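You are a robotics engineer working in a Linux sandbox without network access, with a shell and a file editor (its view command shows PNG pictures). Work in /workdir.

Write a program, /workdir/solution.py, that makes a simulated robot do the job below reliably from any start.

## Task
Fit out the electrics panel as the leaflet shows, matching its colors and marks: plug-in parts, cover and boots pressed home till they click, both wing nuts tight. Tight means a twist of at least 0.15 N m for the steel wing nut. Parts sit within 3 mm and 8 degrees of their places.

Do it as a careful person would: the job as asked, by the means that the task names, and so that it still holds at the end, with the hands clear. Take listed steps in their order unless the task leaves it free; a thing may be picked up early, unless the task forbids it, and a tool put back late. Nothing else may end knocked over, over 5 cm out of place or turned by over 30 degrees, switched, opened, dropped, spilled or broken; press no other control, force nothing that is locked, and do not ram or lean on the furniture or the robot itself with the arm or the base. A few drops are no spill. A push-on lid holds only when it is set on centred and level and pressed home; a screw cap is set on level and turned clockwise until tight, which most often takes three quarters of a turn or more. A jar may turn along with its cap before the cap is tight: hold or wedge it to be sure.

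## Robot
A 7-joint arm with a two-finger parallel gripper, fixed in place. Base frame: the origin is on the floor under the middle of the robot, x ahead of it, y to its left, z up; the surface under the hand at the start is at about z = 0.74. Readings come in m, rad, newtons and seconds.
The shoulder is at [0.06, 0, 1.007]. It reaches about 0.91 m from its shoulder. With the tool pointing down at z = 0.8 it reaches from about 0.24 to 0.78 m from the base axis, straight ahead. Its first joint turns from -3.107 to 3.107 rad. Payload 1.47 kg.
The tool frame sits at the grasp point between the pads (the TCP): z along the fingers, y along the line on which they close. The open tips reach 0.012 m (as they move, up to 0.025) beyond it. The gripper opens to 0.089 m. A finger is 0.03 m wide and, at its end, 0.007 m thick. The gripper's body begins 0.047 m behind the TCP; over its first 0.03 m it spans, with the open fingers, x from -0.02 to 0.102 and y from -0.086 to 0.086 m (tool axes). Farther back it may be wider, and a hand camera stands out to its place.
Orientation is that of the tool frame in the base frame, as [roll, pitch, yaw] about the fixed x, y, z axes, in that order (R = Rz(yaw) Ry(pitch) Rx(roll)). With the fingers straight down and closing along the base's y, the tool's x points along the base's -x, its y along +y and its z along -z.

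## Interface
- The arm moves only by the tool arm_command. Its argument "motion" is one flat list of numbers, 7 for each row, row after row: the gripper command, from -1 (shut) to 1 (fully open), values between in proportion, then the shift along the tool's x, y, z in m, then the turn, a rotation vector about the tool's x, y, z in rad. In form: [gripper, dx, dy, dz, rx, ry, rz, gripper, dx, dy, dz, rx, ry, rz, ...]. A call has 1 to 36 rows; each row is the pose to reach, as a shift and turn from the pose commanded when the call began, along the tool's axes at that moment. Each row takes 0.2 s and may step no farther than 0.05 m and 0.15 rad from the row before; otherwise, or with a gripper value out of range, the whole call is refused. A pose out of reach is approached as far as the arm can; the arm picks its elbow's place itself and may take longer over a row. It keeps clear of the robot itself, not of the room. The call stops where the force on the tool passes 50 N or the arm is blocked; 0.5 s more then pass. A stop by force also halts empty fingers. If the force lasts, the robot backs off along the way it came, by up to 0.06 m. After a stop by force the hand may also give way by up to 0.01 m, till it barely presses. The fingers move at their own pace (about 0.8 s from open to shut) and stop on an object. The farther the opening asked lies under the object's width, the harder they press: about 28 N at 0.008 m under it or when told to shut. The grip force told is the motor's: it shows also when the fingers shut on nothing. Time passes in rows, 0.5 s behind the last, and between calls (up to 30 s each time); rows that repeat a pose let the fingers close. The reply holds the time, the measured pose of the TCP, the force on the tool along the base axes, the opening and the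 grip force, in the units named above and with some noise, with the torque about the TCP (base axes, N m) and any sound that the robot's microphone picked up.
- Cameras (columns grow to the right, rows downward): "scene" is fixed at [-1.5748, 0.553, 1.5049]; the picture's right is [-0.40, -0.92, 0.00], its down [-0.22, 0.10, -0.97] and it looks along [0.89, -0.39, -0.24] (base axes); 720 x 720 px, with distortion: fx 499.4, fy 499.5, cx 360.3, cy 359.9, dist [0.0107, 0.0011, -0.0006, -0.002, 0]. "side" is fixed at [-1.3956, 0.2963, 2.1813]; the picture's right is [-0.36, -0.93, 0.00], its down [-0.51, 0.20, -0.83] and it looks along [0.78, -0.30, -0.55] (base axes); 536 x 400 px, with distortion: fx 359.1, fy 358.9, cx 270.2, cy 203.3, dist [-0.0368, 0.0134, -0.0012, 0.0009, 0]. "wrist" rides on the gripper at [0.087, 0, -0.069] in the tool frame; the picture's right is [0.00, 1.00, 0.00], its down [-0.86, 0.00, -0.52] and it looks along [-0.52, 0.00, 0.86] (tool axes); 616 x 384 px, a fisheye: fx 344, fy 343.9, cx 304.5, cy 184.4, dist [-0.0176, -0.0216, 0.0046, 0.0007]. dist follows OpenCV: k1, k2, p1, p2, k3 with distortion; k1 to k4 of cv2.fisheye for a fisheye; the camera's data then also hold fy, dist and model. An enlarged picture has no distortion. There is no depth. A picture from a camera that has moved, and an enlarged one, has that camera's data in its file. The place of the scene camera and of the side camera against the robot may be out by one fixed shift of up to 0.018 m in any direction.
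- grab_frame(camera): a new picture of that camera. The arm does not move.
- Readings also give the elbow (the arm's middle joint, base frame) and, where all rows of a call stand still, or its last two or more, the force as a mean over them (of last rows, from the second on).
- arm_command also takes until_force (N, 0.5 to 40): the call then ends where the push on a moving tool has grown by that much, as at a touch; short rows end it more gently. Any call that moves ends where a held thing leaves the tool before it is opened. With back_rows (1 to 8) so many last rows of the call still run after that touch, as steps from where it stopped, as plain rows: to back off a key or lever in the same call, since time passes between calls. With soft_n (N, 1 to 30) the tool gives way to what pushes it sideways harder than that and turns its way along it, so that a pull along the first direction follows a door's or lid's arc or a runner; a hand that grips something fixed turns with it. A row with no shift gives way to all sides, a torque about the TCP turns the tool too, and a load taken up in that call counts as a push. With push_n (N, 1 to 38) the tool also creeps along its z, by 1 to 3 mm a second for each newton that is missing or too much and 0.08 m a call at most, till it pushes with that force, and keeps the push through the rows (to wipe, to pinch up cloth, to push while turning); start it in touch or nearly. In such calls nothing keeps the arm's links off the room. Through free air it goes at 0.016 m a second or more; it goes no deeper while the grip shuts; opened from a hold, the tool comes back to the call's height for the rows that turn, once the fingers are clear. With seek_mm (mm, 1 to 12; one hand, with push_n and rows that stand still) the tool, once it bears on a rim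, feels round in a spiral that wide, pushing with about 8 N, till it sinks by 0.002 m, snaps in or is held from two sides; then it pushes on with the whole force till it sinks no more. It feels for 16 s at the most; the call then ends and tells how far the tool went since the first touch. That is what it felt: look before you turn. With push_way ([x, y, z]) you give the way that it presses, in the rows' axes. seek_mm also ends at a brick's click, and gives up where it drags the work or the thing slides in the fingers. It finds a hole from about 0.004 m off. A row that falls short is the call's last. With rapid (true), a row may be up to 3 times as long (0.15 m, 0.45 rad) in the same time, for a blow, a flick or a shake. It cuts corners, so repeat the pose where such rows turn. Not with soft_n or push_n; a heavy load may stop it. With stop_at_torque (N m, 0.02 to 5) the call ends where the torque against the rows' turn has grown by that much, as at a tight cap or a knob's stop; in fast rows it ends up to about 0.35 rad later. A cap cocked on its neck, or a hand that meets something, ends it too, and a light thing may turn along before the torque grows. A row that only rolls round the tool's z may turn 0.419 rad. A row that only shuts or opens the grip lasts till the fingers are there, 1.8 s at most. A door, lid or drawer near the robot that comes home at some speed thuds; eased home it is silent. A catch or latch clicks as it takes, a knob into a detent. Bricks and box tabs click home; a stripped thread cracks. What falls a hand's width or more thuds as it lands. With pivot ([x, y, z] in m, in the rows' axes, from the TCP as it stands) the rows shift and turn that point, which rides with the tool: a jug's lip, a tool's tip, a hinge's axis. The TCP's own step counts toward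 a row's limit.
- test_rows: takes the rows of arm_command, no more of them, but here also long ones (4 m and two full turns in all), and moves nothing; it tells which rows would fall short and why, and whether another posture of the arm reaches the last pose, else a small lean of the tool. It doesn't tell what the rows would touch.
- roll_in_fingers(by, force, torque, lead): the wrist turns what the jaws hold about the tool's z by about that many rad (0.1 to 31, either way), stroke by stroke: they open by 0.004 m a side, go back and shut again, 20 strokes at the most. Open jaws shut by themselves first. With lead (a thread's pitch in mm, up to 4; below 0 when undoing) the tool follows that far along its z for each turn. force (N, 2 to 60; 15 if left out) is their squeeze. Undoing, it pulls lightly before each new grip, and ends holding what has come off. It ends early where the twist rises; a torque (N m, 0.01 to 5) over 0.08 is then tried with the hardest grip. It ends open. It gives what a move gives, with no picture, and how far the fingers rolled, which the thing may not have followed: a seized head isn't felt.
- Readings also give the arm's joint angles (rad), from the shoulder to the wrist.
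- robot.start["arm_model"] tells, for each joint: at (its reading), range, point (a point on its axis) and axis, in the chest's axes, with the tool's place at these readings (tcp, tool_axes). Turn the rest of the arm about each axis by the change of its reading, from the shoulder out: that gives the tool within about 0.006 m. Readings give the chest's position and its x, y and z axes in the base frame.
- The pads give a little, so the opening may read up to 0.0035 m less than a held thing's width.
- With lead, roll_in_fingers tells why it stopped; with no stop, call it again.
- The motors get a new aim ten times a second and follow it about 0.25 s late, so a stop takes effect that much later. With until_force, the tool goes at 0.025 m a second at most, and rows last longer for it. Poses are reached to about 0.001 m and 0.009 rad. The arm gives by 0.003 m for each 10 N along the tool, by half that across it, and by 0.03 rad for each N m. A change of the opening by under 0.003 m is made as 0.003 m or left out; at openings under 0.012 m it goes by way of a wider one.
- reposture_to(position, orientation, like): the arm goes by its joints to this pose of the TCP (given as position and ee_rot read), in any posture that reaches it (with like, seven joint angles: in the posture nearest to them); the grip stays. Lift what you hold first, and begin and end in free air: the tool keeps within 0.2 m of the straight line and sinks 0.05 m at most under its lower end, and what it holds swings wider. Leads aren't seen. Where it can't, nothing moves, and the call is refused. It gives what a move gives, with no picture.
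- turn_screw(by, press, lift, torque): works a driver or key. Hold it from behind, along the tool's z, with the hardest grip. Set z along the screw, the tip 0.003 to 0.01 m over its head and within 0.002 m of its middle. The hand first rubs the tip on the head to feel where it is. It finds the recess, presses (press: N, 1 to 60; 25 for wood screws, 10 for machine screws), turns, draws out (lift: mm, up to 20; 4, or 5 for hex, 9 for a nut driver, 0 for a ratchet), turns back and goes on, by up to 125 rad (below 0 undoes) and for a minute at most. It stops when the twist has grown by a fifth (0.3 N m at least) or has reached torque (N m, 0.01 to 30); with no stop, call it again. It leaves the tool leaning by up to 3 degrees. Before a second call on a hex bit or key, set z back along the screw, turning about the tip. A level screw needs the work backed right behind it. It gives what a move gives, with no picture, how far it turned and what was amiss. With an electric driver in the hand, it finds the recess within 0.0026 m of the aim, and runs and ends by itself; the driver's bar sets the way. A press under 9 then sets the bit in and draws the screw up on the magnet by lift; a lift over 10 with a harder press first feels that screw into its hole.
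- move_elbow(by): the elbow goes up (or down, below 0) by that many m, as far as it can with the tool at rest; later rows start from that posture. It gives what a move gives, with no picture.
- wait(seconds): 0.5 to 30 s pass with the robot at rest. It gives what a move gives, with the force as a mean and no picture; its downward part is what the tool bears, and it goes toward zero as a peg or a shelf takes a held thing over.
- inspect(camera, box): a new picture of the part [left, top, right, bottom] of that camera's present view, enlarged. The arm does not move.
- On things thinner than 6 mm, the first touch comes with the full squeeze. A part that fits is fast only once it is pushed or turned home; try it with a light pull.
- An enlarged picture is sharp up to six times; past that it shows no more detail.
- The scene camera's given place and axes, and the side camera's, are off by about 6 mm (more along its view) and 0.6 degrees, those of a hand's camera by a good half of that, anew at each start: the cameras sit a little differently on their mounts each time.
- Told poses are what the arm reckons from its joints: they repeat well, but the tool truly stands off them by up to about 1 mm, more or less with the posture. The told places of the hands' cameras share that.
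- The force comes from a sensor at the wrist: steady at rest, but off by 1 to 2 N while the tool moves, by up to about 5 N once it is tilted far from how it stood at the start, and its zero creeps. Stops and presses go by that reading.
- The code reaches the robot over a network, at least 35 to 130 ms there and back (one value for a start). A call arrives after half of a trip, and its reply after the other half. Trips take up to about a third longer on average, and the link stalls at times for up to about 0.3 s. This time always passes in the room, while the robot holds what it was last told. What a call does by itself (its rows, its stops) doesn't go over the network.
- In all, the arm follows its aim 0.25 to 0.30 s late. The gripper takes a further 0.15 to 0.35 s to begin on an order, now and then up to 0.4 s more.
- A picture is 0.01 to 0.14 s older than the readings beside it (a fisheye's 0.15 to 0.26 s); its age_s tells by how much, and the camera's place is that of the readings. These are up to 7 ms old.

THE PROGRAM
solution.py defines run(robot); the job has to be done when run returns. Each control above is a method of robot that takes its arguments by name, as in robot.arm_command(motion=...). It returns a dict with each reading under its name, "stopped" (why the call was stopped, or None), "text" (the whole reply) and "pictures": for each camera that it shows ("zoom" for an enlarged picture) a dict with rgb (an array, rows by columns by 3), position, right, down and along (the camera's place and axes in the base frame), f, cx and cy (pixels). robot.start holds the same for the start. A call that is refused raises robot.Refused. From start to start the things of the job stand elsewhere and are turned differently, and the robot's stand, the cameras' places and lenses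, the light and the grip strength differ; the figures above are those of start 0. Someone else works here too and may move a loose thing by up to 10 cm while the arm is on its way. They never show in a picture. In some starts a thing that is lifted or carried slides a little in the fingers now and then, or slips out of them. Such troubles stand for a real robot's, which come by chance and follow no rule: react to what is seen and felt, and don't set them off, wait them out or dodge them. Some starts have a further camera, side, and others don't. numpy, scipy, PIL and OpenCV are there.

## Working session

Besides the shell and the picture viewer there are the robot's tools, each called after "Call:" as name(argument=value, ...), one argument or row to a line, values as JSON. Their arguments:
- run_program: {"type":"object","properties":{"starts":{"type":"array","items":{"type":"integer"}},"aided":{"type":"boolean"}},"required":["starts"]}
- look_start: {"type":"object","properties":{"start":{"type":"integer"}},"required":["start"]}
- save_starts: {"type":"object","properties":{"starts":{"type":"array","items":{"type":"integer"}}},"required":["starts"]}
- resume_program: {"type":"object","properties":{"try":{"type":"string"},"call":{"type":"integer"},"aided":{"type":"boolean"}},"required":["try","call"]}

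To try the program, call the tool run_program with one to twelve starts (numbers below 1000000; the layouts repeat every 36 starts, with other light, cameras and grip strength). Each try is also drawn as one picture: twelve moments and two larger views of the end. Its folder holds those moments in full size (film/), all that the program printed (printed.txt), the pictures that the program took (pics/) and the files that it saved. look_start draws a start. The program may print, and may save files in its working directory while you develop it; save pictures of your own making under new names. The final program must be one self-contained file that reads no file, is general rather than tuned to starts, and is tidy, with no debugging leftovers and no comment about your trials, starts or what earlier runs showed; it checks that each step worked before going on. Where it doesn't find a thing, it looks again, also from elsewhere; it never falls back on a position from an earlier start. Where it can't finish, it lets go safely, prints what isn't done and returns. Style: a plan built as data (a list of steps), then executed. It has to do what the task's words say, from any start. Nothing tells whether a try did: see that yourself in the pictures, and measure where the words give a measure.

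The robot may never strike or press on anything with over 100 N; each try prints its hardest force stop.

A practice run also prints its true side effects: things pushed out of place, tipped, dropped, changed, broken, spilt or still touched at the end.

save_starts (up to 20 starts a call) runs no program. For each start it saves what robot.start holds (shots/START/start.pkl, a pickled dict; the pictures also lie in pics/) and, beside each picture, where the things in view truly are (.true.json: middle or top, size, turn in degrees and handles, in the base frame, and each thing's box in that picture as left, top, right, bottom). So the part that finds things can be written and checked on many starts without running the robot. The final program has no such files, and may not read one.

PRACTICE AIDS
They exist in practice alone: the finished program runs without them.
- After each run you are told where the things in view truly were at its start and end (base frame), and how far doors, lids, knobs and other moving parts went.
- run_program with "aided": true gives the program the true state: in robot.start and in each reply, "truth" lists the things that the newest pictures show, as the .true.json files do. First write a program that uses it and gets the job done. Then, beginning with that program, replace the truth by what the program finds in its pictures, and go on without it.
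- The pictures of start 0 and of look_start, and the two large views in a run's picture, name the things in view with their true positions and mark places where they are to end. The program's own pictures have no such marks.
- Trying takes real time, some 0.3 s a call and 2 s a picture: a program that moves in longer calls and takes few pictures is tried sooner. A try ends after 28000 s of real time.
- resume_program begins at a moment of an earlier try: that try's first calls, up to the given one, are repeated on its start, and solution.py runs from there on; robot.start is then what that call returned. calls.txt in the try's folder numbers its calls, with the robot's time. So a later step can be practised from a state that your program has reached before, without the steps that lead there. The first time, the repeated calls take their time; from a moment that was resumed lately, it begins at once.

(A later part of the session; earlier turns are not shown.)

```bash
cd /workdir; cat src/55_planner.py src/25_kinds.py; cat xr.py; cat ev.sh sum.sh
```

```text
# ---------------------------------------------------------------- choosing grips

PLAY, RELEASE, HOVER, GRAZE = 4.5, 3.5, 35.0, 1.1
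FINGERINGS = [(0, 0), *itertools.product((42, 62, 88), (1, -1))]


@functools.lru_cache(maxsize=64)
def jaw_boxes(width, play):
    """The room that the hand takes while it shuts on a part or lets go of it."""
    return joined([hand_boxes(width), hand_boxes(width + 2 * play)])


def way_up(T):
    """The way up that keeps within the plane of the pads."""
    return unit(Z - T[2, 1] * T[:3, 1])


class Spot:
    """A pose of a part, and how well the hand gets at it there with each grip."""

    def __init__(self, chain, kind, pose, obstacles, play, anchor):
        self.chain, self.pose, self.obstacles, self.play, self.anchor = chain, pose, obstacles, play, anchor
        self.grips, costs, axes = kind.grips
        upward = pose[2, :3] @ axes
        lean, roll = np.arccos(np.clip(-upward[:, 2], -1, 1)) / DEG, np.arcsin(np.clip(abs(upward[:, 1]), 0, 1)) / DEG
        sight = np.arcsin(upward @ unit((87, 0, -90))) / DEG
        self.effort = costs / 2 + (lean / 55) ** 2 + (roll / 18) ** 2 + (np.maximum(30 - sight, 0) / 22) ** 2
        self.effort[(lean > 76) | (roll > 28) | (sight < 8)] = np.inf
        self.tightness = functools.lru_cache(maxsize=None)(self._tightness)
        self.reaches = functools.lru_cache(maxsize=None)(self._reaches)

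    def _tightness(self, index):
        grip = self.grips[index]
        T = self.pose @ grip.base
        room = clearance(moved(jaw_boxes(grip.width, self.play), T), self.obstacles, grip.shifts[0] @ T[:3, :3].T)
        return np.where(room > 0.4, 1 / (np.abs(room) + 0.5) - 0.22, np.inf)

    def _reaches(self, index, offset):
        T = self.pose @ self.grips[index].base @ shift(self.grips[index].shifts[0][offset])
        return self.chain.reaches(T, shift(1.3 * HOVER * way_up(T)) @ T)


Move = collections.namedtuple('Move', 'cost hold width spot')
Drag = collections.namedtuple('Drag', 'hand gap way')
NO_MOVE = Move(np.inf, None, None, None)


def link(start, ends, bound=np.inf):
    """The best hold that serves both where a part lies and at one of the spots where it is wanted."""
    best = NO_MOVE._replace(cost=bound)
    efforts = np.array([start.effort + end.effort for end in ends])
    for which, index in zip(*np.unravel_index(np.argsort(efforts, axis=None), efforts.shape)):
        if efforts[which, index] >= best.cost:
            break
        grip, end = start.grips[index], ends[which]
        shifts, poorness = grip.shifts
        if not len(shifts) or np.isinf(end.tightness(index)).all():
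            continue
        costs = efforts[which, index] + poorness + start.tightness(index) + end.tightness(index)
        offset = costs.argmin()
        if costs[offset] < best.cost and start.reaches(index, offset) and end.reaches(index, offset):
            best = Move(costs[offset], grip.base @ shift(shifts[offset]), grip.width, end)
    return best if best.spot else NO_MOVE


class Planner:
    """Finds the next move of a part toward its place, by way of halts where one grip won't do."""

    def __init__(self, bench):
        self.bench, self.chance, self.whim = bench, np.random.default_rng(0), 0.0

    def spots(self, thing, poses, play=PLAY, anchor=None):
        """Spots at these poses; the fingertips may graze what is below them, and a whim makes retries differ."""
        obstacles = moved(self.bench.obstacles(thing), shift(-GRAZE * Z))
        spots = [Spot(self.bench.arm.chain, thing.kind, T, obstacles, play, anchor) for T in poses]
        for spot in spots:
            spot.effort += self.whim * self.chance.random(len(spot.effort))
        return spots

    def seats(self, thing, pose, anchor):
        """The spots at which a part is let go in its seat; some parts need their firm grip there."""
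        kind = thing.kind
        spots = self.spots(thing, kind.twins(pose)[:8], RELEASE, anchor)
        for spot in spots if kind.firm else ():
            spot.effort[[grip.width != kind.firm or grip.turn != 0 for grip in spot.grips]] = np.inf
        return spots

    def vacant(self, thing, T, *without):
        """Whether nothing is in the way of a part at this pose."""
        boxes = moved(thing.shape.cases, T)
        return all(clearance(boxes, moved(other.shape.cases, other.pose), horizon=9)[0] > (-0.6 if other.fixed else 8)
                   for other in self.bench.known(thing, *without))

    def laid(self, thing, places, anchor=None, rests=None):
        """Spots at which a part lies steadily at these places."""
        kind = thing.kind
        poses = [place @ T for place in places for rest in rests or kind.rests[:kind.steady] for T in kind.twins(rest)[:2]]
        return self.spots(thing, [T for T in poses if self.vacant(thing, T)], anchor=anchor)

    def tops(self, names, turns=12):
        """Places on top of fitted parts."""
        return [other.pose @ shift(other.shape.hull[:, 2].max() * Z) @ spin(2 * np.pi * k / turns * Z)
                for other in self.bench.known() if other.fixed and other.name in names for k in range(turns)]

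    def corners(self):
        """Places where a fuse lies across a corner, so that the fingers can reach below it."""
        blocks = [(self.bench.panel.pose @ shift(-62, -59.5, DECK), 27.7, 117)]
        blocks += [(place, 49, 77) for place in self.tops(['ignition unit'], 1)]
        return [T @ shift(x, y, 0) @ spin(heading(np.sign([-y, x])) * Z) @ shift(0, 9.4, 0)
                for T, length, width in blocks for x, y in rectangle(0, 0, length, width)]

    def clearings(self, thing, count=3):
        """Places on the table with the most room round them."""
        bench = self.bench
        points = [carry(bench.panel.pose, (x, y, 0)) for x in range(-140, 141, 20) for y in range(-420, 421, 20)]
        points = np.array([(x, y, bench.table()) for x, y, _ in points if 350 < np.hypot(x, y) < 660])
        probe = (np.array([[0, 0, 50.0]]), np.eye(3)[None], np.array([[1, 1, 48.0]]))
        room, places = clearance(probe, bench.clutter(thing), points, horizon=200.0), []
        for _ in range(count):
            point = points[room.argmax()]
            places += [shift(point) @ spin(k * 30 * DEG * Z) for k in range(12)]
            room[np.linalg.norm(points - point, axis=1) < 120] = 0
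        return places

    def perches(self, thing):
        """Raised spots at which a small part can be taken with a leaning hand."""
        if thing.name.endswith('fuse'):
            places = self.corners()
        else:
            places = self.tops(['relay', 'ignition unit'] if thing.name == 'wing nut' else ['ignition unit'])
        return self.laid(thing, places if thing.shape.radius < 35 else [], self.bench.panel)

    def floors(self, thing):
        return self.laid(thing, self.clearings(thing))

    def stands(self, thing):
        """Spots at which a part stands upright, ready for its firm grip."""
        if thing.name == 'wing nut':
            return self.laid(thing, self.tops(['relay', 'ignition unit']), self.bench.panel, UPRIGHT)[::2]
        rack = self.bench.named('rack')
        poses = [T for k in range(6) for T in thing.kind.twins(rack.pose @ shift(0, 30 * (k - 2.5), RACK_TOP))]
        return self.spots(thing, [T for T in poses if self.vacant(thing, T, rack)], anchor=rack)

    def toward(self, thing, start, goals):
        """The move to one of the goals, or to a halt from which the next move gets there."""
        best = link(start, goals)
        cost = best.cost
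        for halts in (self.perches, self.floors) if cost > 4.5 else ():
            rough = [((start.effort + halt.effort).min() + min((halt.effort + goal.effort).min() for goal in goals), halt)
                     for halt in halts(thing)]
            for least, halt in sorted(rough, key=lambda item: item[0]):
                if least + 2 >= cost:
                    break
                first = link(start, [halt], cost - 2)
                total = 2 + first.cost + (link(halt, goals, cost - 2 - first.cost).cost if first.spot else 0)
                if total < cost:
                    best, cost = first, total
            if best.spot:
                break
        return best

    def next_move(self, thing, goals):
        start, = self.spots(thing, [thing.pose])
        move = link(start, goals) if thing.kind.firm else self.toward(thing, start, goals)
        if thing.kind.firm and not move.spot:
            onward = [(link(stand, goals).cost, stand) for stand in self.stands(thing)]
            for cost, stand in onward:
                stand.effort += cost - min(cost for cost, _ in onward) if cost < np.inf else cost
            move = self.toward(thing, start, [stand for _, stand in onward]) if onward else move
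        return move if move.spot else self.aside(thing)

    def aside(self, thing):
        """The move to a clearing or, where the jaws can't take a part safely, a drag to where they can."""
        start, = self.spots(thing, [thing.pose])
        move = link(start, self.floors(thing), 7.0)
        move = move if move.spot else next(self.drags(thing), None) or link(start, self.floors(thing))
        if move is NO_MOVE:
            thing.enough = SURE
            raise Trouble(f'there is no way to grip the {thing.name}')
        return move

    def ways(self, thing, obstacles):
        """Ways to slide a part into the open: short and free ones first, with a little chance so that retries differ."""
        bench, ways = self.bench, []
        foot, ahead = carry(thing.pose, thing.shape.hull)[:, 2].min(), heading(bench.panel.pose[:3, 0])
        centres, axes, halves = moved(thing.shape.cases, thing.pose)
        core = (centres, axes, np.maximum(halves - 3, 0.1))
        for length, angle in itertools.product((20, 35, 50, 70, 95, 125), range(0, 360, 15)):
            way = length * level(ahead + angle * DEG)
            room = clearance(core, obstacles, np.linspace(0 * way, way, length // 4))
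            end = np.r_[(thing.middle() + way)[:2], bench.floor(thing, thing.middle() + way)]
            if room.min() > min(-2.2, room[0] - 1) and end[2] < foot + 3:
                spot, = self.spots(thing, [frame(level(heading(thing.pose[:3, 0])), Z, end) @ thing.kind.rests[0]], PLAY + 2)
                toppling = abs(unit(way) @ thing.pose[:3, 1]) * bool(thing.kind.firm)
                ways.append((30 * min(room.min(), 1) + 40 * toppling - 10 * (foot - end[2]) - length
                             - 30 * link(spot, [spot], 6.0).cost + 25 * self.chance.random(), way))
        return [way for merit, way in ranked(ways) if merit > -np.inf]

    def drags(self, thing):
        """Ways to move a part with a fingertip: from behind it if there is room, or else from on top."""
        obstacles, hull = self.bench.obstacles(thing), carry(thing.pose, thing.shape.hull)
        body, top = moved(thing.shape.cases, thing.pose), hull[hull[:, 2] > hull[:, 2].max() - 1].mean(0)
        floors = [self.bench.table() + height for height in (1.5, 7.5) if hull[:, 2].min() - 3 < self.bench.table() + height < top[2] - 2]
        ways = self.ways(thing, obstacles)
        for way, floor in itertools.product(ways, floors):
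            for T, gap in self.fingerings(np.r_[thing.middle()[:2], floor], way):
                steps = np.outer(np.arange(thing.shape.radius + 24), -unit(way))
                gaps = clearance(moved(hand_boxes(gap), T), body, steps)
                if gaps.min() < -1.5 and gaps[-1] > 2.5:
                    back = steps[np.flatnonzero(gaps <= 2.5)[-1] + 1]
                    yield from self.sweeps(shift(back) @ T, gap, way + 3 * unit(way), obstacles, 0)
        for way in ways:
            for T, gap in self.fingerings(top - unit(way) * np.ptp(hull @ unit(way)) / 8, way):
                yield from self.sweeps(T, gap, way, obstacles, 5)

    def fingerings(self, point, way):
        """Poses of the hand with one fingertip, or both shut, at a point; broadside to a way first."""
        ahead = heading(self.bench.panel.pose[:3, 0])
        faces = [start + turn * DEG for start in (heading(way), ahead) for turn in (90, -90, 0, 180)] + [heading(point)]
        for lean, face, (gap, finger) in itertools.product((0, 20, 35, 50), faces, FINGERINGS):
            yield hand_pose(point, face, lean * DEG) @ shift(14 * bool(lean), finger * (gap / 2 + 3), -fingertip(gap)), gap

    def sweeps(self, T, gap, way, obstacles, dip):
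        """The drag that begins at or just beside a pose of the hand, if there is room for it."""
        path = np.linspace(0 * way, way, 2 + int(np.linalg.norm(way) / 6))
        offsets = np.outer((0, 1.5, -1.5, 3, -3, 4.5, -4.5), T[:3, 1])
        room = clearance(moved(hand_boxes(gap), T), obstacles, (offsets[:, None] + path).reshape(-1, 3), 1.4)
        room = room.reshape(len(offsets), -1).min(1).round(1)
        T = shift(offsets[room.argmax()]) @ T
        if room.max() > 0.7 and self.bench.arm.chain.reaches(T, raised(T, HOVER), shift(way) @ T):
            yield Drag(raised(T, -dip), gap, way)


class Grip:
    """One way for the jaws to stand to a part, with the shifts at which the pads still cover it well."""

    def __init__(self, shape, face, size, width, share, turn):
        self.shape, self.size, self.width, self.share, self.turn = shape, size, width, share, turn
        self.tips = face @ spin(turn * Y)
        self.base = self.tips @ shift(0, 0, -fingertip(width))

    def shifts(self):
        """Shifts of the tool along its own axes, and how poor the hold is at each."""
        grid = np.array([(x, 0, z) for x in np.arange(-18, 19, 1.5) for z in np.arange(-6, 22, 0.5 if min(self.size) < 3 else 1)])
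        steps = np.linspace(-1, 1, 9)
        patch = carry(spin(-self.turn * Y), [(u * self.size[0], 0, v * self.size[1]) for u in steps for v in steps])
        x, z = grid[:, :1], grid[:, 2:]
        covered = ((np.abs(patch[:, 0] - x) < 14.5) & (np.abs(patch[:, 2] - z + 18.7) < 18.3)).mean(1)
        hull = carry(inverse(self.tips), self.shape.hull)
        wide = hull[np.abs(hull[:, 1]) > self.width / 2 + 0.6]
        good = (covered >= self.share * covered.max()) & ~((np.abs(wide[:, 0] - x) < 16) & (wide[:, 2] < z + 1)).any(1)
        return grid[good], ((3 if min(self.size) < 3 else 2) * (1 - covered / covered.max()) + 0.01 * np.abs(grid).sum(1))[good]


def across(angles, width, length, low, high, lean=180, share=0.5, aside=0.0, cost=0.0):
    """Holds on a part's sides: the pads are to cover this length, between these heights."""
    return [(frame(level(angle * DEG), -Z, (aside, 0, (low + high) / 2)), (length / 2, (high - low) / 2), width,
             lean, share, cost) for angle in angles]


def slab_holds(width, asides):
    """Holds on the edges of a flat part: a firm one at its middle, and slighter ones for fetching it from afar."""
    slight = [hold for aside in asides for hold in across(OVER_Y, width, 10, 2, 5.5, 50, 0.45, aside, 4.0)]
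< truncated 66 characters >) + slight


def endwise(angles, low, high, length, depth, aside=0.0, cost=3.0):
    """Holds from a part's top to its foot, good only for fetching it."""
    return [(frame(cross(side * Z, level(angle * DEG)), level(angle * DEG), (aside, 0, (low + high) / 2)),
             (length / 2, depth / 2), high - low, 70, 0.7, cost) for angle in angles for side in (1, -1)]


def tilted(*angles):
    return [spin(angle * DEG * X) for angle in angles]


def on_sides(count):
    return [spin(90 * DEG * X) @ spin(2 * np.pi * k / count * Z) for k in range(count)]


class Kind:
    """A sort of thing: its shape and chief paint, how it may lie and where the jaws may take it."""

    def __init__(self, shape, paint, rests, holds=(), odd=(), turns=1, guises=1, steady=1, firm=None, edge=3.5,
                 rolls=False, elusive=False, aliases=()):
        self.shape, self.paint, self.holds, self.firm, self.edge = shape, paint, holds, firm, edge
        self.aliases = aliases
        self.turns, self.guises, self.steady, self.rolls, self.elusive = turns, guises, steady, rolls, elusive
        self.usual = len(rests)
        self.rests = [shift(-carry(R, shape.middle) * (1, 1, 0) - carry(R, shape.hull)[:, 2].min() * Z) @ R
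                      for R in (*rests, *odd)]

    def grips(self):
        """All grips, with their costs and the tool's axes in the part's frame."""
        found = [(Grip(self.shape, face, size, width, share, turn * DEG), cost)
                 for face, size, width, lean, share, cost in self.holds
                 for turn in range(-170, 181, 10) if abs(turn) <= lean]
        grips, costs = zip(*found)
        return grips, np.array(costs), np.array([grip.base[:3, :3] for grip in grips])

    def levelled(self, T):
        """The nearest pose in which the thing stands or lies level."""
        middle, up = carry(T, self.shape.middle), T[2, :3]
        flat = unit(up * (np.abs(up) == np.abs(up).max()))
        flat = unit(up * (1, 1, 0)) if self.rolls and not flat[2] else flat
        axis = cross(T[:3, :3] @ flat, Z)
        return shift(middle) @ spin(unit(axis) * np.arcsin(np.linalg.norm(axis))) @ shift(-middle) @ T

    def twins(self, T):
        """The poses that are the same as this one."""
        return [T @ spin(2 * np.pi * k / self.turns * Z) for k in range(self.turns)]

    def lookalikes(self, T):
        """The poses that only marks, blades or wings tell from this one."""
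        return [T @ spin(2 * np.pi * k / self.guises * Z) for k in range(self.guises)] + [T @ A for A in self.aliases]


UPRIGHT, FLIPPED = tilted(0), tilted(180)
OVER_X, OVER_Y, ALL_ROUND = (90, 270), (0, 180), range(0, 360, 15)


def fuse_kind(colour):
    holds = across(OVER_X, 18.95, 4.6, 3.3, 12, share=0.3) + across(OVER_Y, 5.06, 18, 3.3, 12)
    for aside, length, cost in ((0, 12, 3.0), (4.6, 4, 5.0), (-4.6, 4, 5.0)):
        holds += endwise(OVER_X, -6.6, 12.3, length, 5, aside, cost)
    return Kind(fuse_shape(colour), colour, on_sides(1), holds, on_sides(4)[1:2] + UPRIGHT + FLIPPED,
                turns=2, firm=5.06, elusive=True)


def wing_holds():
    """Holds on the faces of a nut's wings and on their tips, also where the nut has rolled onto one of them."""
    holds = across(OVER_Y, 2.9, 28, 10, 16, lean=0) + across(OVER_X, 33.6, 5, 10, 16, share=0.95)
    for roll, length in ((8, 9), (16, 11)):
        holds += across(np.add.outer(OVER_X, (roll, -roll)).ravel(), 33.2, length, 10, 16, share=0.95, cost=0.6)
    return holds


def boot_kind(colour):
    return Kind(Shape(1.0).cylinder(0, 0, 8, 0, 15, colour, bevel=2.0).done(), colour, UPRIGHT,
                across(ALL_ROUND, 16, 6, 7, 13, share=0.6), tilted(90, 132, 180),
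                turns=24, steady=2, rolls=True)


KINDS = {
    'panel': Kind(PANEL, 'slate', UPRIGHT),
    'leaflet': Kind(leaflet_shape(), 'white', UPRIGHT),
    'battery': Kind(battery_shape(), 'black', UPRIGHT, across(OVER_Y, 57.6, 30, 56, 82, lean=30, share=0.8), guises=2),
    'pad': Kind(Shape(2.5).box(0, 0, 111, 57, 0, 6, 'rust', bevel=1.0).done(), 'rust', UPRIGHT,
                slab_holds(57, (0, -20, 20, -40, 40)), turns=2),
    'squeezed pad': Kind(Shape(2.5).box(0, 0, 111, 55.2, 0, 6, 'rust', bevel=1.0).done(), 'rust', UPRIGHT),
    'bar': Kind(bar_shape(), 'metal', UPRIGHT, slab_holds(17.8, (0, -12, 12)), turns=2),
    'ignition unit': Kind(ignition_shape(), 'blue', [spin(18 * DEG * Y), spin(-18 * DEG * Y)] + UPRIGHT,
                          across(OVER_X, 50, 30, 2, 18, lean=60) + across(OVER_Y, 78, 30, 2, 18), guises=2, steady=2),
    'cover': Kind(Shape(2.5).box(0, 0, 34, 123, 0, 23.4, 'clear', bevel=0.5).done(), 'clear', UPRIGHT,
                  across(OVER_X, 34, 30, 6, 22, lean=40), turns=2, edge=1.2, elusive=True),
    'flasher': Kind(flasher_shape(), 'orange', on_sides(12),
                    across(ALL_ROUND, 30, 8, 2, 28) + endwise(range(0, 360, 30), -11, 30, 20, 20), UPRIGHT + FLIPPED,
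                    guises=18, steady=13, rolls=True),
    'relay': Kind(relay_shape(), 'black', on_sides(4),
                  across(OVER_X + OVER_Y, 27.9, 26, 1, 24) + endwise(OVER_X + OVER_Y, -11, 25, 20, 20), UPRIGHT + FLIPPED,
                  guises=4, steady=5),
    'wing nut': Kind(nut_shape(), 'metal', on_sides(1),
                     wing_holds(), UPRIGHT + tilted(122, 180), turns=2, firm=2.9, rolls=True,
                     aliases=[shift(9 * Z) @ FLIPPED[0]]),
    'red boot': boot_kind('red'),
    'black boot': boot_kind('black'),
    'rest': Kind(rest_shape(), 'wood', UPRIGHT),
    'rack': Kind(rack_shape(), 'white', UPRIGHT, turns=2),
    'cradle': Kind(cradle_shape(), 'wood', UPRIGHT, turns=2),
    **{f'{colour} fuse': fuse_kind(colour) for colour in FUSES},
}
# dev harness: logging, overlays, snapshots
import pickle,time,base64,traceback,sys,resource
np.set_printoptions(precision=2,suppress=True,linewidth=200)
class Dev:
    limit=5000; calls=0; views=[]; n=0; job=None; t0=0; lines=[]; all={}
def log(*a):
    with open('log.txt','a') as f: f.write(' '.join(map(str,a))+'\n')
def show(T): return 'p%s r%s'%(T[:3,3].round(1),(Rotation.from_matrix(T[:3,:3]).as_euler('xyz')/DEG).round(1))
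def local(T):
    P=Dev.job.bench.panel.pose
    return T if P is None else inverse(P)@T
def desc(T): return 'L%d%s'%(round(np.arccos(np.clip(-T[2,2],-1,1))/DEG),'u' if T[2,0]>0.02 else 'd' if T[2,0]<-0.02 else '')+(' R%d'%(np.arcsin(T[2,1])/DEG) if abs(T[2,1])>0.05 else '')
class Proxy:
    def __init__(s,robot,start): s.r=robot; s.Refused=robot.Refused; s.start=start
    def __getattr__(s,n):
        def f(**k):
            if time.time()-Dev.t0>Dev.limit: raise TimeoutError('dev time limit')
            try: o=getattr(s.r,n)(**k)
            except s.Refused as e:
                log('   REFUSED',n,e,Dev.job.arm.joints.round(2),np.round(k.get('like',0),2)); raise
            Dev.calls+=1
            if n=='inspect':
                Dev.truth=o.get('truth')
                for t in Dev.truth or (): Dev.all[t['name'],tuple(t['centre'])]=t
            if n!='inspect' and (n!='wait' or 'heard' in o['text']) and Dev.job:
                p=carry(local(np.eye(4)),np.array(o['position'])*1000); kk={a:b for a,b in k.items() if a not in('motion','position','orientation','like')}
                snd=' '.join(l for l in o['text'].split('\n') if l.startswith('heard'))
                log('   #%d t%.0f %s%s %s p%s F%s M%s g%.1f %s %s'%(Dev.calls,o['t'],n[:3],len(k.get('motion',()))//7 or '',kk or '',p.round(1),np.round(o['ft_force'],1),np.round(o['torque'],2),o['finger_gap']*1000,str(o['stopped'] or '').replace('the force on the tool changed by as much as was asked','FORCE').split('; the commanded')[0][:140],snd))
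                with open('text.txt','a') as g: g.write('# %d %s\n'%(Dev.calls,o['text']))
            return o
        return f
_rating=rating
def rating(kind,T,views,others=(),play=0.8):
    m=_rating(kind,T,views,others,play)
    for v in views:
        fits=v.__dict__.setdefault('fits',{})
        if m>=fits.get(id(kind),(-1,))[0]: fits[id(kind)]=(m,kind,T,others)
    return m
_view=Bench.view
def view(self,points,margin):
    flush(True); v=_view(self,points,margin); v.no=Dev.calls; v.tool=self.arm.pose; v.gap=self.arm.gap; Dev.views.append(v); return v
Bench.view=view
def flush(dead=False):
    names={id(k):n for n,k in KINDS.items()}; keep=[]
    for v in Dev.views:
        if dead and sys.getrefcount(v)>3: keep.append(v); continue
        im=np.ascontiguousarray(v.rgb.astype(np.uint8)[:,:,::-1]); tx=[]
        for m,kind,T,others in getattr(v,'fits',{}).values():
            p,px,n,o=v.edges(kind.shape,T,others); tx.append('%s %.2f'%(names[id(kind)][:9],m))
            for q,k in zip(px,o): cv2.circle(im,tuple(np.round(q*8).astype(int)),8,(255,0,255) if k else (0,255,0),-1,cv2.LINE_AA,3)
        im=im[::-1,::-1].copy(); cv2.putText(im,'; '.join(tx[:3]),(3,im.shape[0]-8),0,0.6,(0,255,255),2)
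        cv2.imwrite('v%04d.jpg'%v.no,im,[cv2.IMWRITE_JPEG_QUALITY,90])
        pickle.dump(dict(rgb=v.rgb.astype(np.uint8),position=v.told[:3,3]/1000,right=v.told[:3,0],down=v.told[:3,1],along=v.told[:3,2],f=v.focal,cx=v.centre[0],cy=v.centre[1],tool=v.tool,gap=v.gap,fits=[(m,names[id(k)],T) for m,k,T,o in getattr(v,'fits',{}).values()]),open('v%04d.pkl'%v.no,'wb'))
    Dev.views=keep
def brief(x):
    if isinstance(x,Thing): return x.name+(' '+show(local(x.pose)) if x.pose is not None else '')
    if isinstance(x,Move): return 'move %.1f w%.0f -> %s %s'%(x.cost,x.width,desc(x.spot.pose@x.hold),show(local(x.spot.pose))) if x.spot else 'NO MOVE'
    if isinstance(x,Drag): return 'drag %s %s g%d way %s'%(desc(x.hand),show(local(x.hand)),x.gap,(x.way@Dev.job.bench.panel.pose[:3,:3]).round())
    if isinstance(x,np.ndarray) and x.shape==(4,4): return show(local(x))
    if isinstance(x,(Fit,Tighten)): return x.part
    if isinstance(x,Spot): return 'spot'
    if isinstance(x,tuple): return '('+', '.join(map(brief,x))+')'
    if isinstance(x,list): return '[%d]'%len(x)
    if isinstance(x,(float,np.floating)): return '%.2f'%x
    return str(x)[:60]
NAMES={'battery pad':'pad','small battery':'battery','hold-down bar':'bar','steel wing nut':'wing nut','red terminal boot':'red boot','black terminal boot':'black boot','fuse cover':'cover','pad rest':'rest','unit rest':'cradle','fuse strip':'rack'}
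def true(thing,T):
    m=carry(T,thing.shape.middle); c=[t for t in getattr(Dev,'truth',None) or () if NAMES.get(t['name'],t['name'])==thing.name]
    if not c: return ''
    t=min(c,key=lambda t:np.linalg.norm(np.array(t['centre'])*1000-m)); return 'TRUE%s tilt%s'%((np.array(t['centre'])*1000-m).round(1),t['tilt'])
def trace(cls,names):
    for n in names.split():
        if not hasattr(cls,n): continue
        def w(self,*a,_f=getattr(cls,n),_n=n,**k):
            before=[x.name if isinstance(x,Thing) else '' for x in a[:1]]; h=Dev.job.hands; s0=h.seating; t=time.process_time()
            try: o=_f(self,*a,**k)
            except Trouble as e:
                log(_n,'TROUBLE',e); raise
            ex=''
            if _n=='examine': ex=show(local(a[0].pose))
            if _n=='take': ex='pick '+desc(Dev.job.arm.pose)
            if _n=='bring': c=a[0]; ex='in-hand change '+show(shift(carry(h.seating,h.load.shape.middle)-carry(s0,h.load.shape.middle))@spin(rotvec(h.seating@inverse(s0))))
            if _n=='bring': ex+=' '+true(h.load,Dev.job.arm.pose@h.seating)
            if _n=='examine': ex+=' '+true(a[0],a[0].pose)
            log('%s(%s) -> %s %s cpu%.1f'%(_n,', '.join(before),brief(o),ex,time.process_time()-t))
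            if _n in('take','bring'): snapshot(_n)
            return o
        setattr(cls,n,w)
trace(Bench,'examine search overlook'); trace(Planner,'next_move aside'); trace(Hands,'take bring lower press recover drag'); trace(Wrench,'start tighten')
def snapshot(tag=''):
    j=Dev.job; a=j.arm; h=j.hands; flush()
    st={k:v for k,v in a.robot.start.items() if k!='pictures' and k!='truth'}
    st['pictures']={'wrist':dict(a.lens,rgb=None)}
    pickle.dump(dict(start=st,mount=a.mount,opening=a.opening,aim=a.aim,tint=j.bench.tint,things=[(t.name,t.pose,t.fixed) for t in j.bench.things],calls=Dev.calls,
        hands=(j.bench.things.index(h.load) if h.load else None,h.seating,h.width),posture=h.posture,truth=Dev.all,handled=[t.handled for t in j.bench.things]),open('state%d.pkl'%Dev.calls,'wb'))
    if tag not in('take','bring'): log('=== snapshot',Dev.calls,tag,'t %.0f real %.0f cpu %.0f MB %.0f'%(a.reply['t'],time.time()-Dev.t0,time.process_time(),resource.getrusage(0).ru_maxrss/1e3))
def begin(robot):
    Dev.t0=time.time()
    if not STATE:
        Dev.job=Job(Proxy(robot,robot.start)); return Dev.job
    S=pickle.loads(base64.b64decode(STATE)); S['start']['pictures']['wrist']['rgb']=np.zeros((384,616,3),np.uint8)
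    j=Dev.job=Job(Proxy(robot,S['start'])); a=j.arm; b=j.bench; Dev.calls=S['calls']
    a.read(robot.start); a.aim=S.get('aim',a.pose); a.mount,a.opening,b.tint=S['mount'],S['opening'],S['tint']
    b.things=[]
    for n,T,f in S['things']:
        t=Thing(n,T); t.fixed=t.handled=f; b.things.append(t)
    for t,f in zip(b.things,S.get('handled',())): t.handled=f; t.enough=LIKELY if f else SURE
    b.panel=b.things[0]; k,j.hands.seating,j.hands.width=S['hands']; j.hands.load=None if k is None else b.things[k]; j.hands.posture=S.get('posture')
    return j
def run(robot):
    j=begin(robot)
    try: script(j)
    except Exception: log(traceback.format_exc())
    try: snapshot('end')
    except Exception: log(traceback.format_exc())
Job.persist.__kwdefaults__['tries']=4
def steps(j,ks):
    for k in ks:
        try: j.do(PLAN[k])
        except Trouble as e: log('STEP FAILED',k,PLAN[k][0],e); return
        snapshot('after step %d %s'%(k,PLAN[k][0]))
def prep(j):
    j.persist(j.prepare); snapshot('prepared'); Dev.truth=list(Dev.all.values()); log('    mount',show(j.arm.mount),show(j.bench.panel.pose))
    for t in j.bench.things: log('   ',brief(t),true(t,t.pose) if t.pose is not None else 'MISSING')
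def whole(j):
    prep(j)
    steps(j,range(len(PLAN)))
    j.hands.withdraw()
def print(*a):
    log('PRINT',*a)
    if sys.exc_info()[0] not in(None,Trouble): log('CRASH',traceback.format_exc())
#!/bin/bash
# ev.sh RUN [from] : events only
sed -n "/${2:-prepared}/,\$p" /workdir/runs/$1*/log.txt | grep -v -E '^(    |   #|PRINT)' | sed -E 's/ +/ /g; s/\[ /[/g; s/ cpu[0-9.]+//; s/-> None//' | cut -c1-${3:-150}
#!/bin/bash
# sum.sh RUN : troubles and ends of each start
for d in /workdir/runs/$1_*; do echo "## $(basename $d) $(grep 'snapshot.* end' $d/log.txt | cut -c13-)"; awk '/^=== snapshot/{for(i=1;i<=NF;i++) if($i=="step") st=$(i+1)+1; n=$3} /^PRINT trying|STEP FAILED|Error|passed its limit|thud|crack/{sub(/PRINT trying again: /,""); if($0~/^   #/){print "  s" st+0, $1, ($0~/limit/?"FORCE STOP":"") , substr($0,index($0,"heard")>0?index($0,"heard"):length($0))} else print "  s" st+0 " (from " n "): " substr($0,1,120)}' $d/log.txt; done
```

```bash
cd /workdir; ./sum.sh 050
```

```text
## 050_start113  1409 end t 1966 real 1713 cpu 109 MB 369
## 050_start119  1751 end t 2620 real 2265 cpu 354 MB 386
  s6 (from 399): the green fuse does not go in
  s17 (from 1312): the wing nut is not in the fingers
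  s17 (from 1312): the wing nut is nowhere to be seen
  s17 (from 1312): the wing nut is nowhere to be seen
  s17 (from 1312): the wing nut is nowhere to be seen
  s17 (from 1312): STEP FAILED 17 wing nut it went wrong 4 times
## 050_start121  1450 end t 2010 real 1761 cpu 128 MB 333
  s12 (from 883): the cover does not go in
  s22 #1386 FORCE STOP  
## 050_start125  1451 end t 2156 real 1843 cpu 110 MB 395
  s0 (from 59): the black boot is not in the fingers
  s3 #274 FORCE STOP heard: snap
  s22 #1398 FORCE STOP  
## 050_start129  687 end t 1003 real 891 cpu 90 MB 365
  s8 (from 605): something is in the way of the fingers at the yellow fuse
  s8 (from 605): something is in the way of the fingers at the yellow fuse
  s8 (from 605): something is in the way of the fingers at the yellow fuse
  s8 (from 605): something is in the way of the fingers at the yellow fuse
  s8 (from 605): STEP FAILED 8 yellow fuse it went wrong 4 times
## 050_start132  1778 end t 2585 real 2243 cpu 228 MB 379
  s0 #74  heard: thud
  s0 (from 58): the arm fell short (the held thing left the tool; the commanded pose is now the measured one)
  s1 (from 167): the ignition unit does not go in
  s3 (from 311): something is in the way of the fingers at the relay
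  s6 (from 501): the green fuse does not go in
  s7 (from 659): the red fuse does not go in
  s16 (from 1296): the wing nut does not go in
  s16 (from 1296): the wing nut is not in the fingers
  s16 #1406  heard: thud
  s16 (from 1296): the arm fell short (the held thing left the tool; the commanded pose is now the measured one)
## 050_start134  1581 end t 2355 real 2035 cpu 252 MB 449
  s0 (from 52): there is no way to grip the red fuse
  s0 (from 52): there is no way to grip the red fuse
  s0 (from 52): there is no way to grip the red fuse
  s2 (from 139): the relay does not go in
  s3 (from 241): the relay is not where it was
  s3 #305 FORCE STOP heard: snap
  s11 (from 914): the white fuse does not go in
## 050_start136  1296 end t 1807 real 1605 cpu 168 MB 323
  s0 (from 52): the beige fuse is not in the fingers
  s2 (from 163): the relay is not where it was
  s2 #253 FORCE STOP heard: snap
  s17 (from 1191): the wing nut is not in the fingers
  s17 (from 1191): the wing nut is not in the fingers
  s17 (from 1191): the wing nut is not in the fingers
  s17 (from 1191): the wing nut is not in the fingers
  s17 (from 1191): STEP FAILED 17 wing nut it went wrong 4 times
## 050_start138  1602 end t 2252 real 1990 cpu 167 MB 422
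  s3 #295 FORCE STOP heard: snap
  s11 (from 814): the white fuse does not go in
  s12 (from 974): the cover does not go in
  s17 (from 1275): the wing nut does not go in
```

```bash
cd /workdir; for s in 119 132 134 138 121; do echo "#### $s"; grep -B12 'does not go in' runs/050_start$s/log.txt | grep -v '^PRINT' | grep -E '^(bring|lower|take)' | sed -E 's/ +/ /g; s/\[ /[/g; s/ cpu[0-9.]+//' | cut -c1-170 | head -20; done
```

```text
#### 119
lower() -> 8.90
lower() -> 9.60
lower() -> 9.60
#### 132
lower() -> 8.11
lower() -> 8.41
lower() -> 9.61
lower() -> 8.17
lower() -> 8.37
lower() -> 8.07
lower() -> 6.13
lower() -> 6.13
lower() -> 6.13
lower() -> 11.09
lower() -> 8.69
lower() -> 11.19
#### 134
lower() -> 13.10
lower() -> 12.80
lower() -> 13.00
lower() -> 6.76
lower() -> 6.36
lower() -> 6.66
#### 138
lower() -> 5.70
lower() -> 5.70
lower() -> 5.80
lower() -> 8.73
lower() -> 7.63
lower() -> 8.53
lower() -> 9.91
lower() -> 7.71
lower() -> 10.21
#### 121
lower() -> 8.09
lower() -> 7.89
lower() -> 7.99
```

```bash
cd /workdir; ./ev.sh 050_start132 'after step 0' 190 | sed -n 1,40p; echo; ./ev.sh 050_start132 'after step 5' 190 | sed -n 1,62p
```

```text
=== snapshot 167 after step 0 ['red boot', 'black boot', 'green fuse', 'red fuse', 'yellow fuse', 'beige fuse', 'blue fuse', 'white fuse', 'wing nut'] t 315 real 446 cpu 110 MB 367
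examine(ignition unit) -> 0.58 p[124.4 -116.1 5. ] r[-1.7 17.5 -5.7] TRUE[-0.6 -0.3 0.6] tilt18
next_move(ignition unit) -> move 1.2 w78 -> L30u p[58. -59. 29.] r[0. 0. 0.]
take(ignition unit)  pick L13u
bring() -> p[58.5 -58.7 26. ] r[0. -0. 0.] in-hand change p[-4.6 -0. 7.9] r[-0. 0. 0.] TRUE[-1.1 -0.3 -9.4] tilt0
lower() -> 8.91
lower() -> 13.01
lower() -> 8.61
lower() -> 13.21
lower() -> 12.21
lower() -> 14.11
lower() -> 8.11
lower() -> 8.41
lower() -> 9.61
recover() 
examine(ignition unit) -> 0.15 p[78.6 -110.7 7.2] r[-0.1 -0.1 -179.9] TRUE[-56.1 26.5 24.2] tilt18
search(ignition unit) -> [11]
examine(ignition unit) -> 0.61 p[56.1 -52.8 34.7] r[0.1 19.4 2.5] TRUE[-0.6 -0.1 -2.8] tilt18
next_move(ignition unit) -> move 1.0 w78 -> L10u p[58. -59. 29.] r[0. 0. 0.]
take(ignition unit)  pick L9d
bring() -> p[58.6 -58.5 25.9] r[0. -0. 0.1] in-hand change p[-2. 0.1 3.9] r[-0. 0.4 0. ] TRUE[-0.8 -0.4 0.9] tilt2
lower() -> 3.54
press(ignition unit) -> True
=== snapshot 268 after step 1 ignition unit t 442 real 549 cpu 119 MB 367
examine(relay) -> 0.80 p[-105.5 -490.4 13. ] r[-89.8 -0.1 70.3] TRUE[-0.3 0.4 -1.1] tilt90
next_move(relay) -> move 2.7 w28 -> L20d p[-6. 11. 30.] r[0. 0. 0.]
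take(relay)  pick L70u
 REFUSED reposture_to it found no way there; nothing moved [-0.01 0.43 -0.21 2.27 2.32 0.93 -2.73] [0.78 0.37 0. 2. 0.47 0.83 1.24]
bring() -> p[-6.2 11.1 26. ] r[-0. 0. 0.1] in-hand change p[-0.5 -0.3 -0.5] r[-0.1 0. 0.1] TRUE[-1.3 -0.1 -0.7] tilt0
lower() -> 7.10
press(relay) -> True
=== snapshot 311 after step 2 relay t 501 real 595 cpu 121 MB 367
examine(relay) -> 0.63 p[214.1 -229.9 12.9] r[-89.9 -0.1 80.6] TRUE[-0.5 0.4 -1.1] tilt90
aside(relay) -> drag L50u p[233.4 -202.6 32.3] r[-179.7 -50. 44.8] g0 way [-16. -16. -0.]
next_move(relay) -> drag L50u p[233.4 -202.6 32.3] r[-179.7 -50. 44.8] g0 way [-16. -16. -0.]
drag(relay) 
examine(relay) -> 0.70 p[202.6 -241.2 12.9] r[-89.9 -0.1 80.2] TRUE[-1.3 -0.5 -1.1] tilt90
next_move(relay) -> move 2.7 w28 -> L20d p[-6. -34. 30.] r[0. 0. 0.]
take TROUBLE something is in the way of the fingers at the relay
recover() 

=== snapshot 501 after step 5 flasher t 768 real 799 cpu 141 MB 367
examine(rack) -> 0.69 p[-149.9 -287.3 -0.4] r[0.1 0.1 -0. ]
examine(green fuse) -> 0.73 p[-81. -227.7 2.1] r[89.9 -0.2 159.2] TRUE[-1.5 -0.6 -0.7] tilt90
next_move(green fuse) -> move 1.1 w19 -> L0 p[-67.2 -109.3 28.5] r[90. 0. -45.]
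take(green fuse)  pick L0
bring() -> p[-67.3 -110.3 28.5] r[90. 0. -45.] in-hand change p[-0.3 -0.2 -0.3] r[0. 0. 0.] TRUE[-1.2 0.2 -0.7] tilt90
lower() -> 1.73
examine(green fuse) -> 0.69 p[-66.9 -109.9 28.6] r[90. 0.2 -44.7] TRUE[-1.4 -0.5 -0.9] tilt90
next_move(green fuse) -> move 2.5 w19 -> L70u p[-149.8 -302.3 14.6] r[-0.1 -0.1 180. ]
take(green fuse)  pick L20d
 REFUSED reposture_to it found no way there; nothing moved [0.6 0.08 -0.04 2.44 0.63 0.52 1.6 ] [-0.2 0.94 0.07 1.33 0.6 1.92 -2.61]
bring() -> p[-149.7 -302.8 14.6] r[-0.1 -0.1 180. ] in-hand change p[0.1 -0. 0.1] r[0. -0. -0.] TRUE[-2.8 3.6 -3.7] tilt1
lower() -> 8.17
lower() -> 8.37
lower() -> 8.17
lower() -> 8.37
lower() -> 8.07
recover() 
examine(rack) -> 0.66 p[-149.9 -287.3 -0.4] r[0.1 0.1 -0. ]
examine(green fuse) -> 0.75 p[-41.9 -339.9 1.8] r[90. 0.2 -46.1] TRUE[-0.5 -0.2 -0.7] tilt90
next_move(green fuse) -> move 1.2 w19 -> L0 p[-67.2 -9.7 28.5] r[90. -0. -135.]
take(green fuse)  pick L0
bring() -> p[-67.1 -9.7 28.5] r[90. -0. -135.] in-hand change p[0.2 -0.2 0.2] r[-0. 0. -0.] TRUE[-1.2 -0.8 -1.5] tilt90
lower() -> -0.03
examine(green fuse) -> 0.71 p[-67.2 -9. 28.8] r[89.8 0. -134.8] TRUE[-1.1 -0.6 -0.9] tilt90
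next_move(green fuse) -> move 2.9 w19 -> L70u p[-149.9 -332.3 14.5] r[-0.1 -0.1 180. ]
take(green fuse)  pick L20d
bring() -> p[-149.8 -332.5 14.5] r[-0.1 -0.1 180. ] in-hand change p[0.3 0. 0.3] r[0. 0. -0.] TRUE[-0.5 0.5 -1.6] tilt0
lower() -> -0.55
examine(green fuse) -> 0.67 p[-149. -332.5 14.5] r[-0.1 -0.1 -180. ] TRUE[-1.4 -0.7 -2. ] tilt0
next_move(green fuse) -> move 0.4 w5 -> L0 p[-62. -12. 26.] r[0. 0. 0.]
take(green fuse)  pick L0
bring() -> p[-61.6 -11.7 26. ] r[0. -0. 0.] in-hand change p[0. 0. 0.] r[0. 0. 0.] TRUE[-0.7 -0.1 -1.6] tilt0
lower() -> 6.95
=== snapshot 659 after step 6 green fuse t 980 real 954 cpu 149 MB 372
examine(rack) -> 0.68 p[-149.9 -287.2 -0.4] r[0.1 0.1 0. ] TRUE[-0.8 -0.2 -1.2] tilt0
examine(red fuse) -> 0.82 p[-193.8 -98.5 2.7] r[89.8 -0.1 -162.5] TRUE[-1. -0.1 -0.7] tilt90
next_move(red fuse) -> move 1.1 w19 -> L0 p[-67.2 -109.3 28.5] r[90. 0. -45.]
take(red fuse)  pick L0
bring() -> p[-67.6 -109.9 28.5] r[90. 0. -45.1] in-hand change p[-0.3 -0. -0.3] r[-0. 0. 0.] TRUE[-0.3 0.1 -2.6] tilt89
lower() -> 1.71
examine(red fuse) -> 0.72 p[-67.3 -109.9 28.6] r[90. 0.2 -45. ] TRUE[-1.1 -0.3 -0.9] tilt90
next_move(red fuse) -> move 2.5 w19 -> L70u p[-149.9 -332.2 14.5] r[-0.1 -0.1 -180. ]
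take(red fuse)  pick L20d
 REFUSED reposture_to it found no way there; nothing moved [0.57 0.08 -0.01 2.44 0.64 0.52 1.59] [-0.23 1.04 0.07 1.15 0.59 2. -2.58]
bring() -> p[-150. -332.3 14.5] r[-0.1 -0.1 180. ] in-hand change p[0. 0. 0.] r[0. 0. 0.] TRUE[-3.6 3.4 -1.7] tilt3
lower() -> 6.13
lower() -> 6.33
lower() -> 6.13
lower() -> 6.13
lower() -> 6.13
recover() 
examine(rack) -> 0.68 p[-149.4 -287.1 -0.4] r[0.1 0.1 0.3] TRUE[-1.1 -0.5 -1.2] tilt0
examine(red fuse) -> 0.77 p[-41.1 -339.8 1.8] r[90. 0.2 -45.7] TRUE[-1. 0.1 -0.7] tilt90
next_move(red fuse) -> move 1.5 w19 -> L0 p[74.5 -88.4 48.4] r[90. -0. 45.1]
take(red fuse)  pick L0
bring() -> p[74.4 -87.8 48.4] r[90. -0. 45.1] in-hand change p[-0.2 0. -0.1] r[-0. -0. 0.] TRUE[-0.3 0.5 -1.6] tilt90
lower() -> 0.32
examine(red fuse) -> 0.86 p[74.7 -89.4 48.5] r[90.2 -0. 44.8] TRUE[-1. 0.2 -1. ] tilt90
next_move(red fuse) -> move 3.1 w19 -> L70u p[-149.1 -362.2 14.4] r[-0.1 -0.1 -179.7]
take(red fuse)  pick L20d
bring() -> p[-149.2 -362.4 14.4] r[-0.1 -0.1 -179.7] in-hand change p[0.1 -0. 0.1] r[0. 0. -0.] TRUE[-1. 1.2 -2.5] tilt0
```

```bash
cd /workdir; sed -n '/after step 15/,/after step 16/p' runs/050_start113/log.txt | sed -E 's/ +/ /g; s/\[ /[/g; s/ cpu[0-9.]+//' | cut -c1-170 | tail -52
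```

```text
 #1095 t1462 arm1 p[69. 95.5 144.1] F[-0.1 0.1 0. ] M[0. -0.02 0. ] g46.1 
 #1096 t1465 arm9 {'stop_at_torque': 0.4} p[69.7 94.1 144.6] F[0.1 0.3 0.1] M[-0.02 -0.01 0.01] g46.1 
 #1097 t1466 arm2 p[69. 95. 144.2] F[-2. 0.1 -0.2] M[0.01 0.07 0.02] g2.9 
 #1098 t1470 arm13 {'stop_at_torque': 0.25} p[70.7 96.1 143.6] F[0.1 3.4 0.1] M[0.12 -0.01 0.03] g2.9 
 #1099 t1471 arm2 p[69.9 94.6 143.8] F[0.2 0.1 0. ] M[0.01 0.03 0.01] g46.1 
 #1100 t1472 arm1 p[69.7 95.7 143.6] F[0.3 0. -0.1] M[0.02 0.03 0. ] g46.1 
 #1101 t1475 arm9 {'stop_at_torque': 0.4} p[69.7 95. 143.8] F[0. 0.2 0.1] M[-0.01 0. 0. ] g46.1 
 #1102 t1476 arm2 p[69.7 95.3 143.9] F[-1.2 0.5 0.1] M[-0.02 0.03 0.02] g2.9 
 #1103 t1480 arm13 {'stop_at_torque': 0.25} p[70.3 95.8 143.4] F[-2.5 1.1 0. ] M[0.16 0.03 0.02] g2.9 
 #1104 t1481 arm2 p[70.4 95.2 143.5] F[0. 0. 0.1] M[0.02 -0.02 0. ] g46.1 
 #1105 t1482 arm1 p[70.4 95.1 143.6] F[0.1 -0.1 -0.1] M[0.03 0.01 0. ] g46.1 
 #1106 t1484 arm9 {'stop_at_torque': 0.4} p[70.5 95.3 143.8] F[0.2 0.3 0. ] M[-0.04 0.01 0. ] g46.1 
 #1107 t1486 arm2 p[70.4 95.5 143.6] F[-0.4 0.2 0.1] M[0.01 0.01 0.01] g2.9 
 #1108 t1490 arm13 {'stop_at_torque': 0.25} p[69.7 95.2 143. ] F[-3. -2.9 0.1] M[0.06 -0.04 0.03] g2.9 
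 #1109 t1492 arm2 p[69.7 95.5 142.7] F[0. 0. -0.2] M[0.02 0. 0. ] g46.1 
 #1110 t1493 arm1 p[69.7 95.5 142.7] F[0. 0. 0.] M[0.02 -0.01 0. ] g46.1 
 #1111 t1495 arm9 {'stop_at_torque': 0.4} p[69.9 95.1 142.6] F[0.6 0.3 0.1] M[-0.05 0.08 0. ] g46.1 
 #1112 t1497 arm2 p[69.8 95.5 142.9] F[-1.4 0.3 -0.1] M[0.02 0.07 0.01] g2.9 
 #1113 t1500 arm13 {'stop_at_torque': 0.25} p[70.4 95.7 142.5] F[-2. 1.7 0. ] M[0.08 0.07 0.02] g3.2 
 #1114 t1502 arm2 p[70.3 95.3 142.1] F[0.2 0.1 -0.2] M[0.01 0.02 0. ] g46.1 
 #1115 t1502 arm1 p[70.4 95.3 142.1] F[0.1 0.1 0.2] M[0. 0.02 0. ] g46.1 
 #1116 t1505 arm9 {'stop_at_torque': 0.4} p[70.4 95. 142.7] F[0.2 0.1 0.1] M[0. 0.01 0. ] g46.1 
 #1117 t1507 arm2 p[70. 95.5 142.4] F[-2.2 0.4 -0.4] M[0.01 0.02 0.02] g2.9 
 #1118 t1510 arm13 {'stop_at_torque': 0.25} p[70. 95.7 141.7] F[-0.1 -0.1 0.2] M[0.01 -0.02 0. ] g2.9 
 #1119 t1512 arm2 p[70. 95.7 141.7] F[0. 0. 0.2] M[0.01 -0.01 0. ] g46.1 
 #1120 t1512 arm1 p[69.9 95.6 141.7] F[0.1 0.3 -0.1] M[-0.02 0.01 0. ] g46.1 
 #1121 t1515 arm9 {'stop_at_torque': 0.4} p[70.1 95.5 141.5] F[0. 0. -0.1] M[0.01 -0.01 0. ] g46.1 
 #1122 t1517 arm2 p[70.1 95.7 141.4] F[-0.4 0. -0.2] M[0.03 0. 0. ] g2.9 
 #1123 t1520 arm13 {'stop_at_torque': 0.25} p[69.9 95.7 140.9] F[-0.2 -0.7 0. ] M[0.05 0.01 -0.02] g2.9 
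 #1124 t1522 arm2 p[69.9 95.7 140.9] F[-0.1 0.1 0. ] M[0. -0.01 0. ] g46.1 
 #1125 t1522 arm1 p[69.9 95.7 140.9] F[0. 0. 0.] M[0.02 0. -0.01] g46.1 
 #1126 t1525 arm9 {'stop_at_torque': 0.4} p[70. 94.7 141. ] F[0.1 -0.2 -0.1] M[0.05 0.01 0. ] g46.1 
 #1127 t1527 arm2 p[70. 95.4 140.9] F[-0.5 0.4 0.2] M[-0.01 -0.01 0. ] g2.9 
 #1128 t1530 arm13 {'stop_at_torque': 0.25} p[69.9 95.7 140.2] F[0. -0.3 0. ] M[-0.04 0.04 0. ] g2.9 
 #1129 t1532 arm2 p[69.9 95.7 140.2] F[0. 0.3 0. ] M[-0.02 0. 0.01] g46.1 
 #1130 t1533 arm1 p[69.9 95.7 140.2] F[0.3 0. 0.2] M[0.02 0.04 0. ] g46.1 
 #1131 t1535 arm9 {'stop_at_torque': 0.4} p[70.1 95.8 140.7] F[0.1 0.2 -0.1] M[-0.01 0.02 0. ] g46.1 
 #1132 t1537 arm2 p[70. 95.7 140.5] F[0.2 0.2 0.1] M[-0.02 0.04 -0.02] g2.9 
 #1133 t1540 arm13 {'stop_at_torque': 0.25} p[70. 95.7 139.9] F[-0.2 -0.8 0.1] M[0.07 -0.03 -0.02] g2.9 
 #1134 t1542 arm2 p[70. 95.7 139.9] F[0.2 0. 0.1] M[0.01 0.03 0. ] g46.1 
 #1135 t1542 arm1 p[70. 95.7 139.9] F[0. -0.1 0. ] M[0.03 0. 0.01] g46.1 
 #1136 t1545 arm9 {'stop_at_torque': 0.4} p[70.4 95.5 140.6] F[0.2 -0.1 0. ] M[0.02 0.04 0. ] g46.1 
 #1137 t1547 arm2 p[70.4 95.8 140.5] F[-0.3 0.1 0. ] M[0.02 0.03 -0.01] g2.9 
 #1138 t1550 arm13 {'stop_at_torque': 0.25} p[69.6 95.5 139.9] F[-0.8 0. 0.1] M[0. 0.02 -0.03] g2.9 
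 #1139 t1552 arm2 p[69.6 95.5 139.9] F[0.1 0.3 0.1] M[-0.04 0.02 0. ] g46.1 
 #1140 t1552 arm1 p[69.6 95.5 139.9] F[0.1 0.2 0.3] M[-0.01 0.01 0. ] g46.1 
 #1141 t1555 arm9 {'stop_at_torque': 0.4} p[70.1 95.6 140.1] F[-0.4 0.2 0. ] M[-0.01 -0.05 0.01] g46.1 
 #1142 t1557 arm2 p[70.1 95.6 139.9] F[0.2 0.1 -0.1] M[-0.03 -0.03 0.01] g2.9 
 #1143 t1559 arm9 {'stop_at_torque': 0.25} p[69.9 95.6 139.7] F[0. 0.3 0.2] M[-0.06 0. -0.01] g2.9 
 #1144 t1561 arm2 p[69.9 95.6 139.7] F[0. 0.5 0.1] M[-0.06 0. 0. ] g9.9 
 #1145 t1562 arm3 p[69.9 95.1 174.3] F[-0.1 0.1 -0.3] M[0. -0.02 0. ] g9.9 
=== snapshot 1145 after step 16 wing nut t 1562 real 1342 cpu 99 MB 369
```

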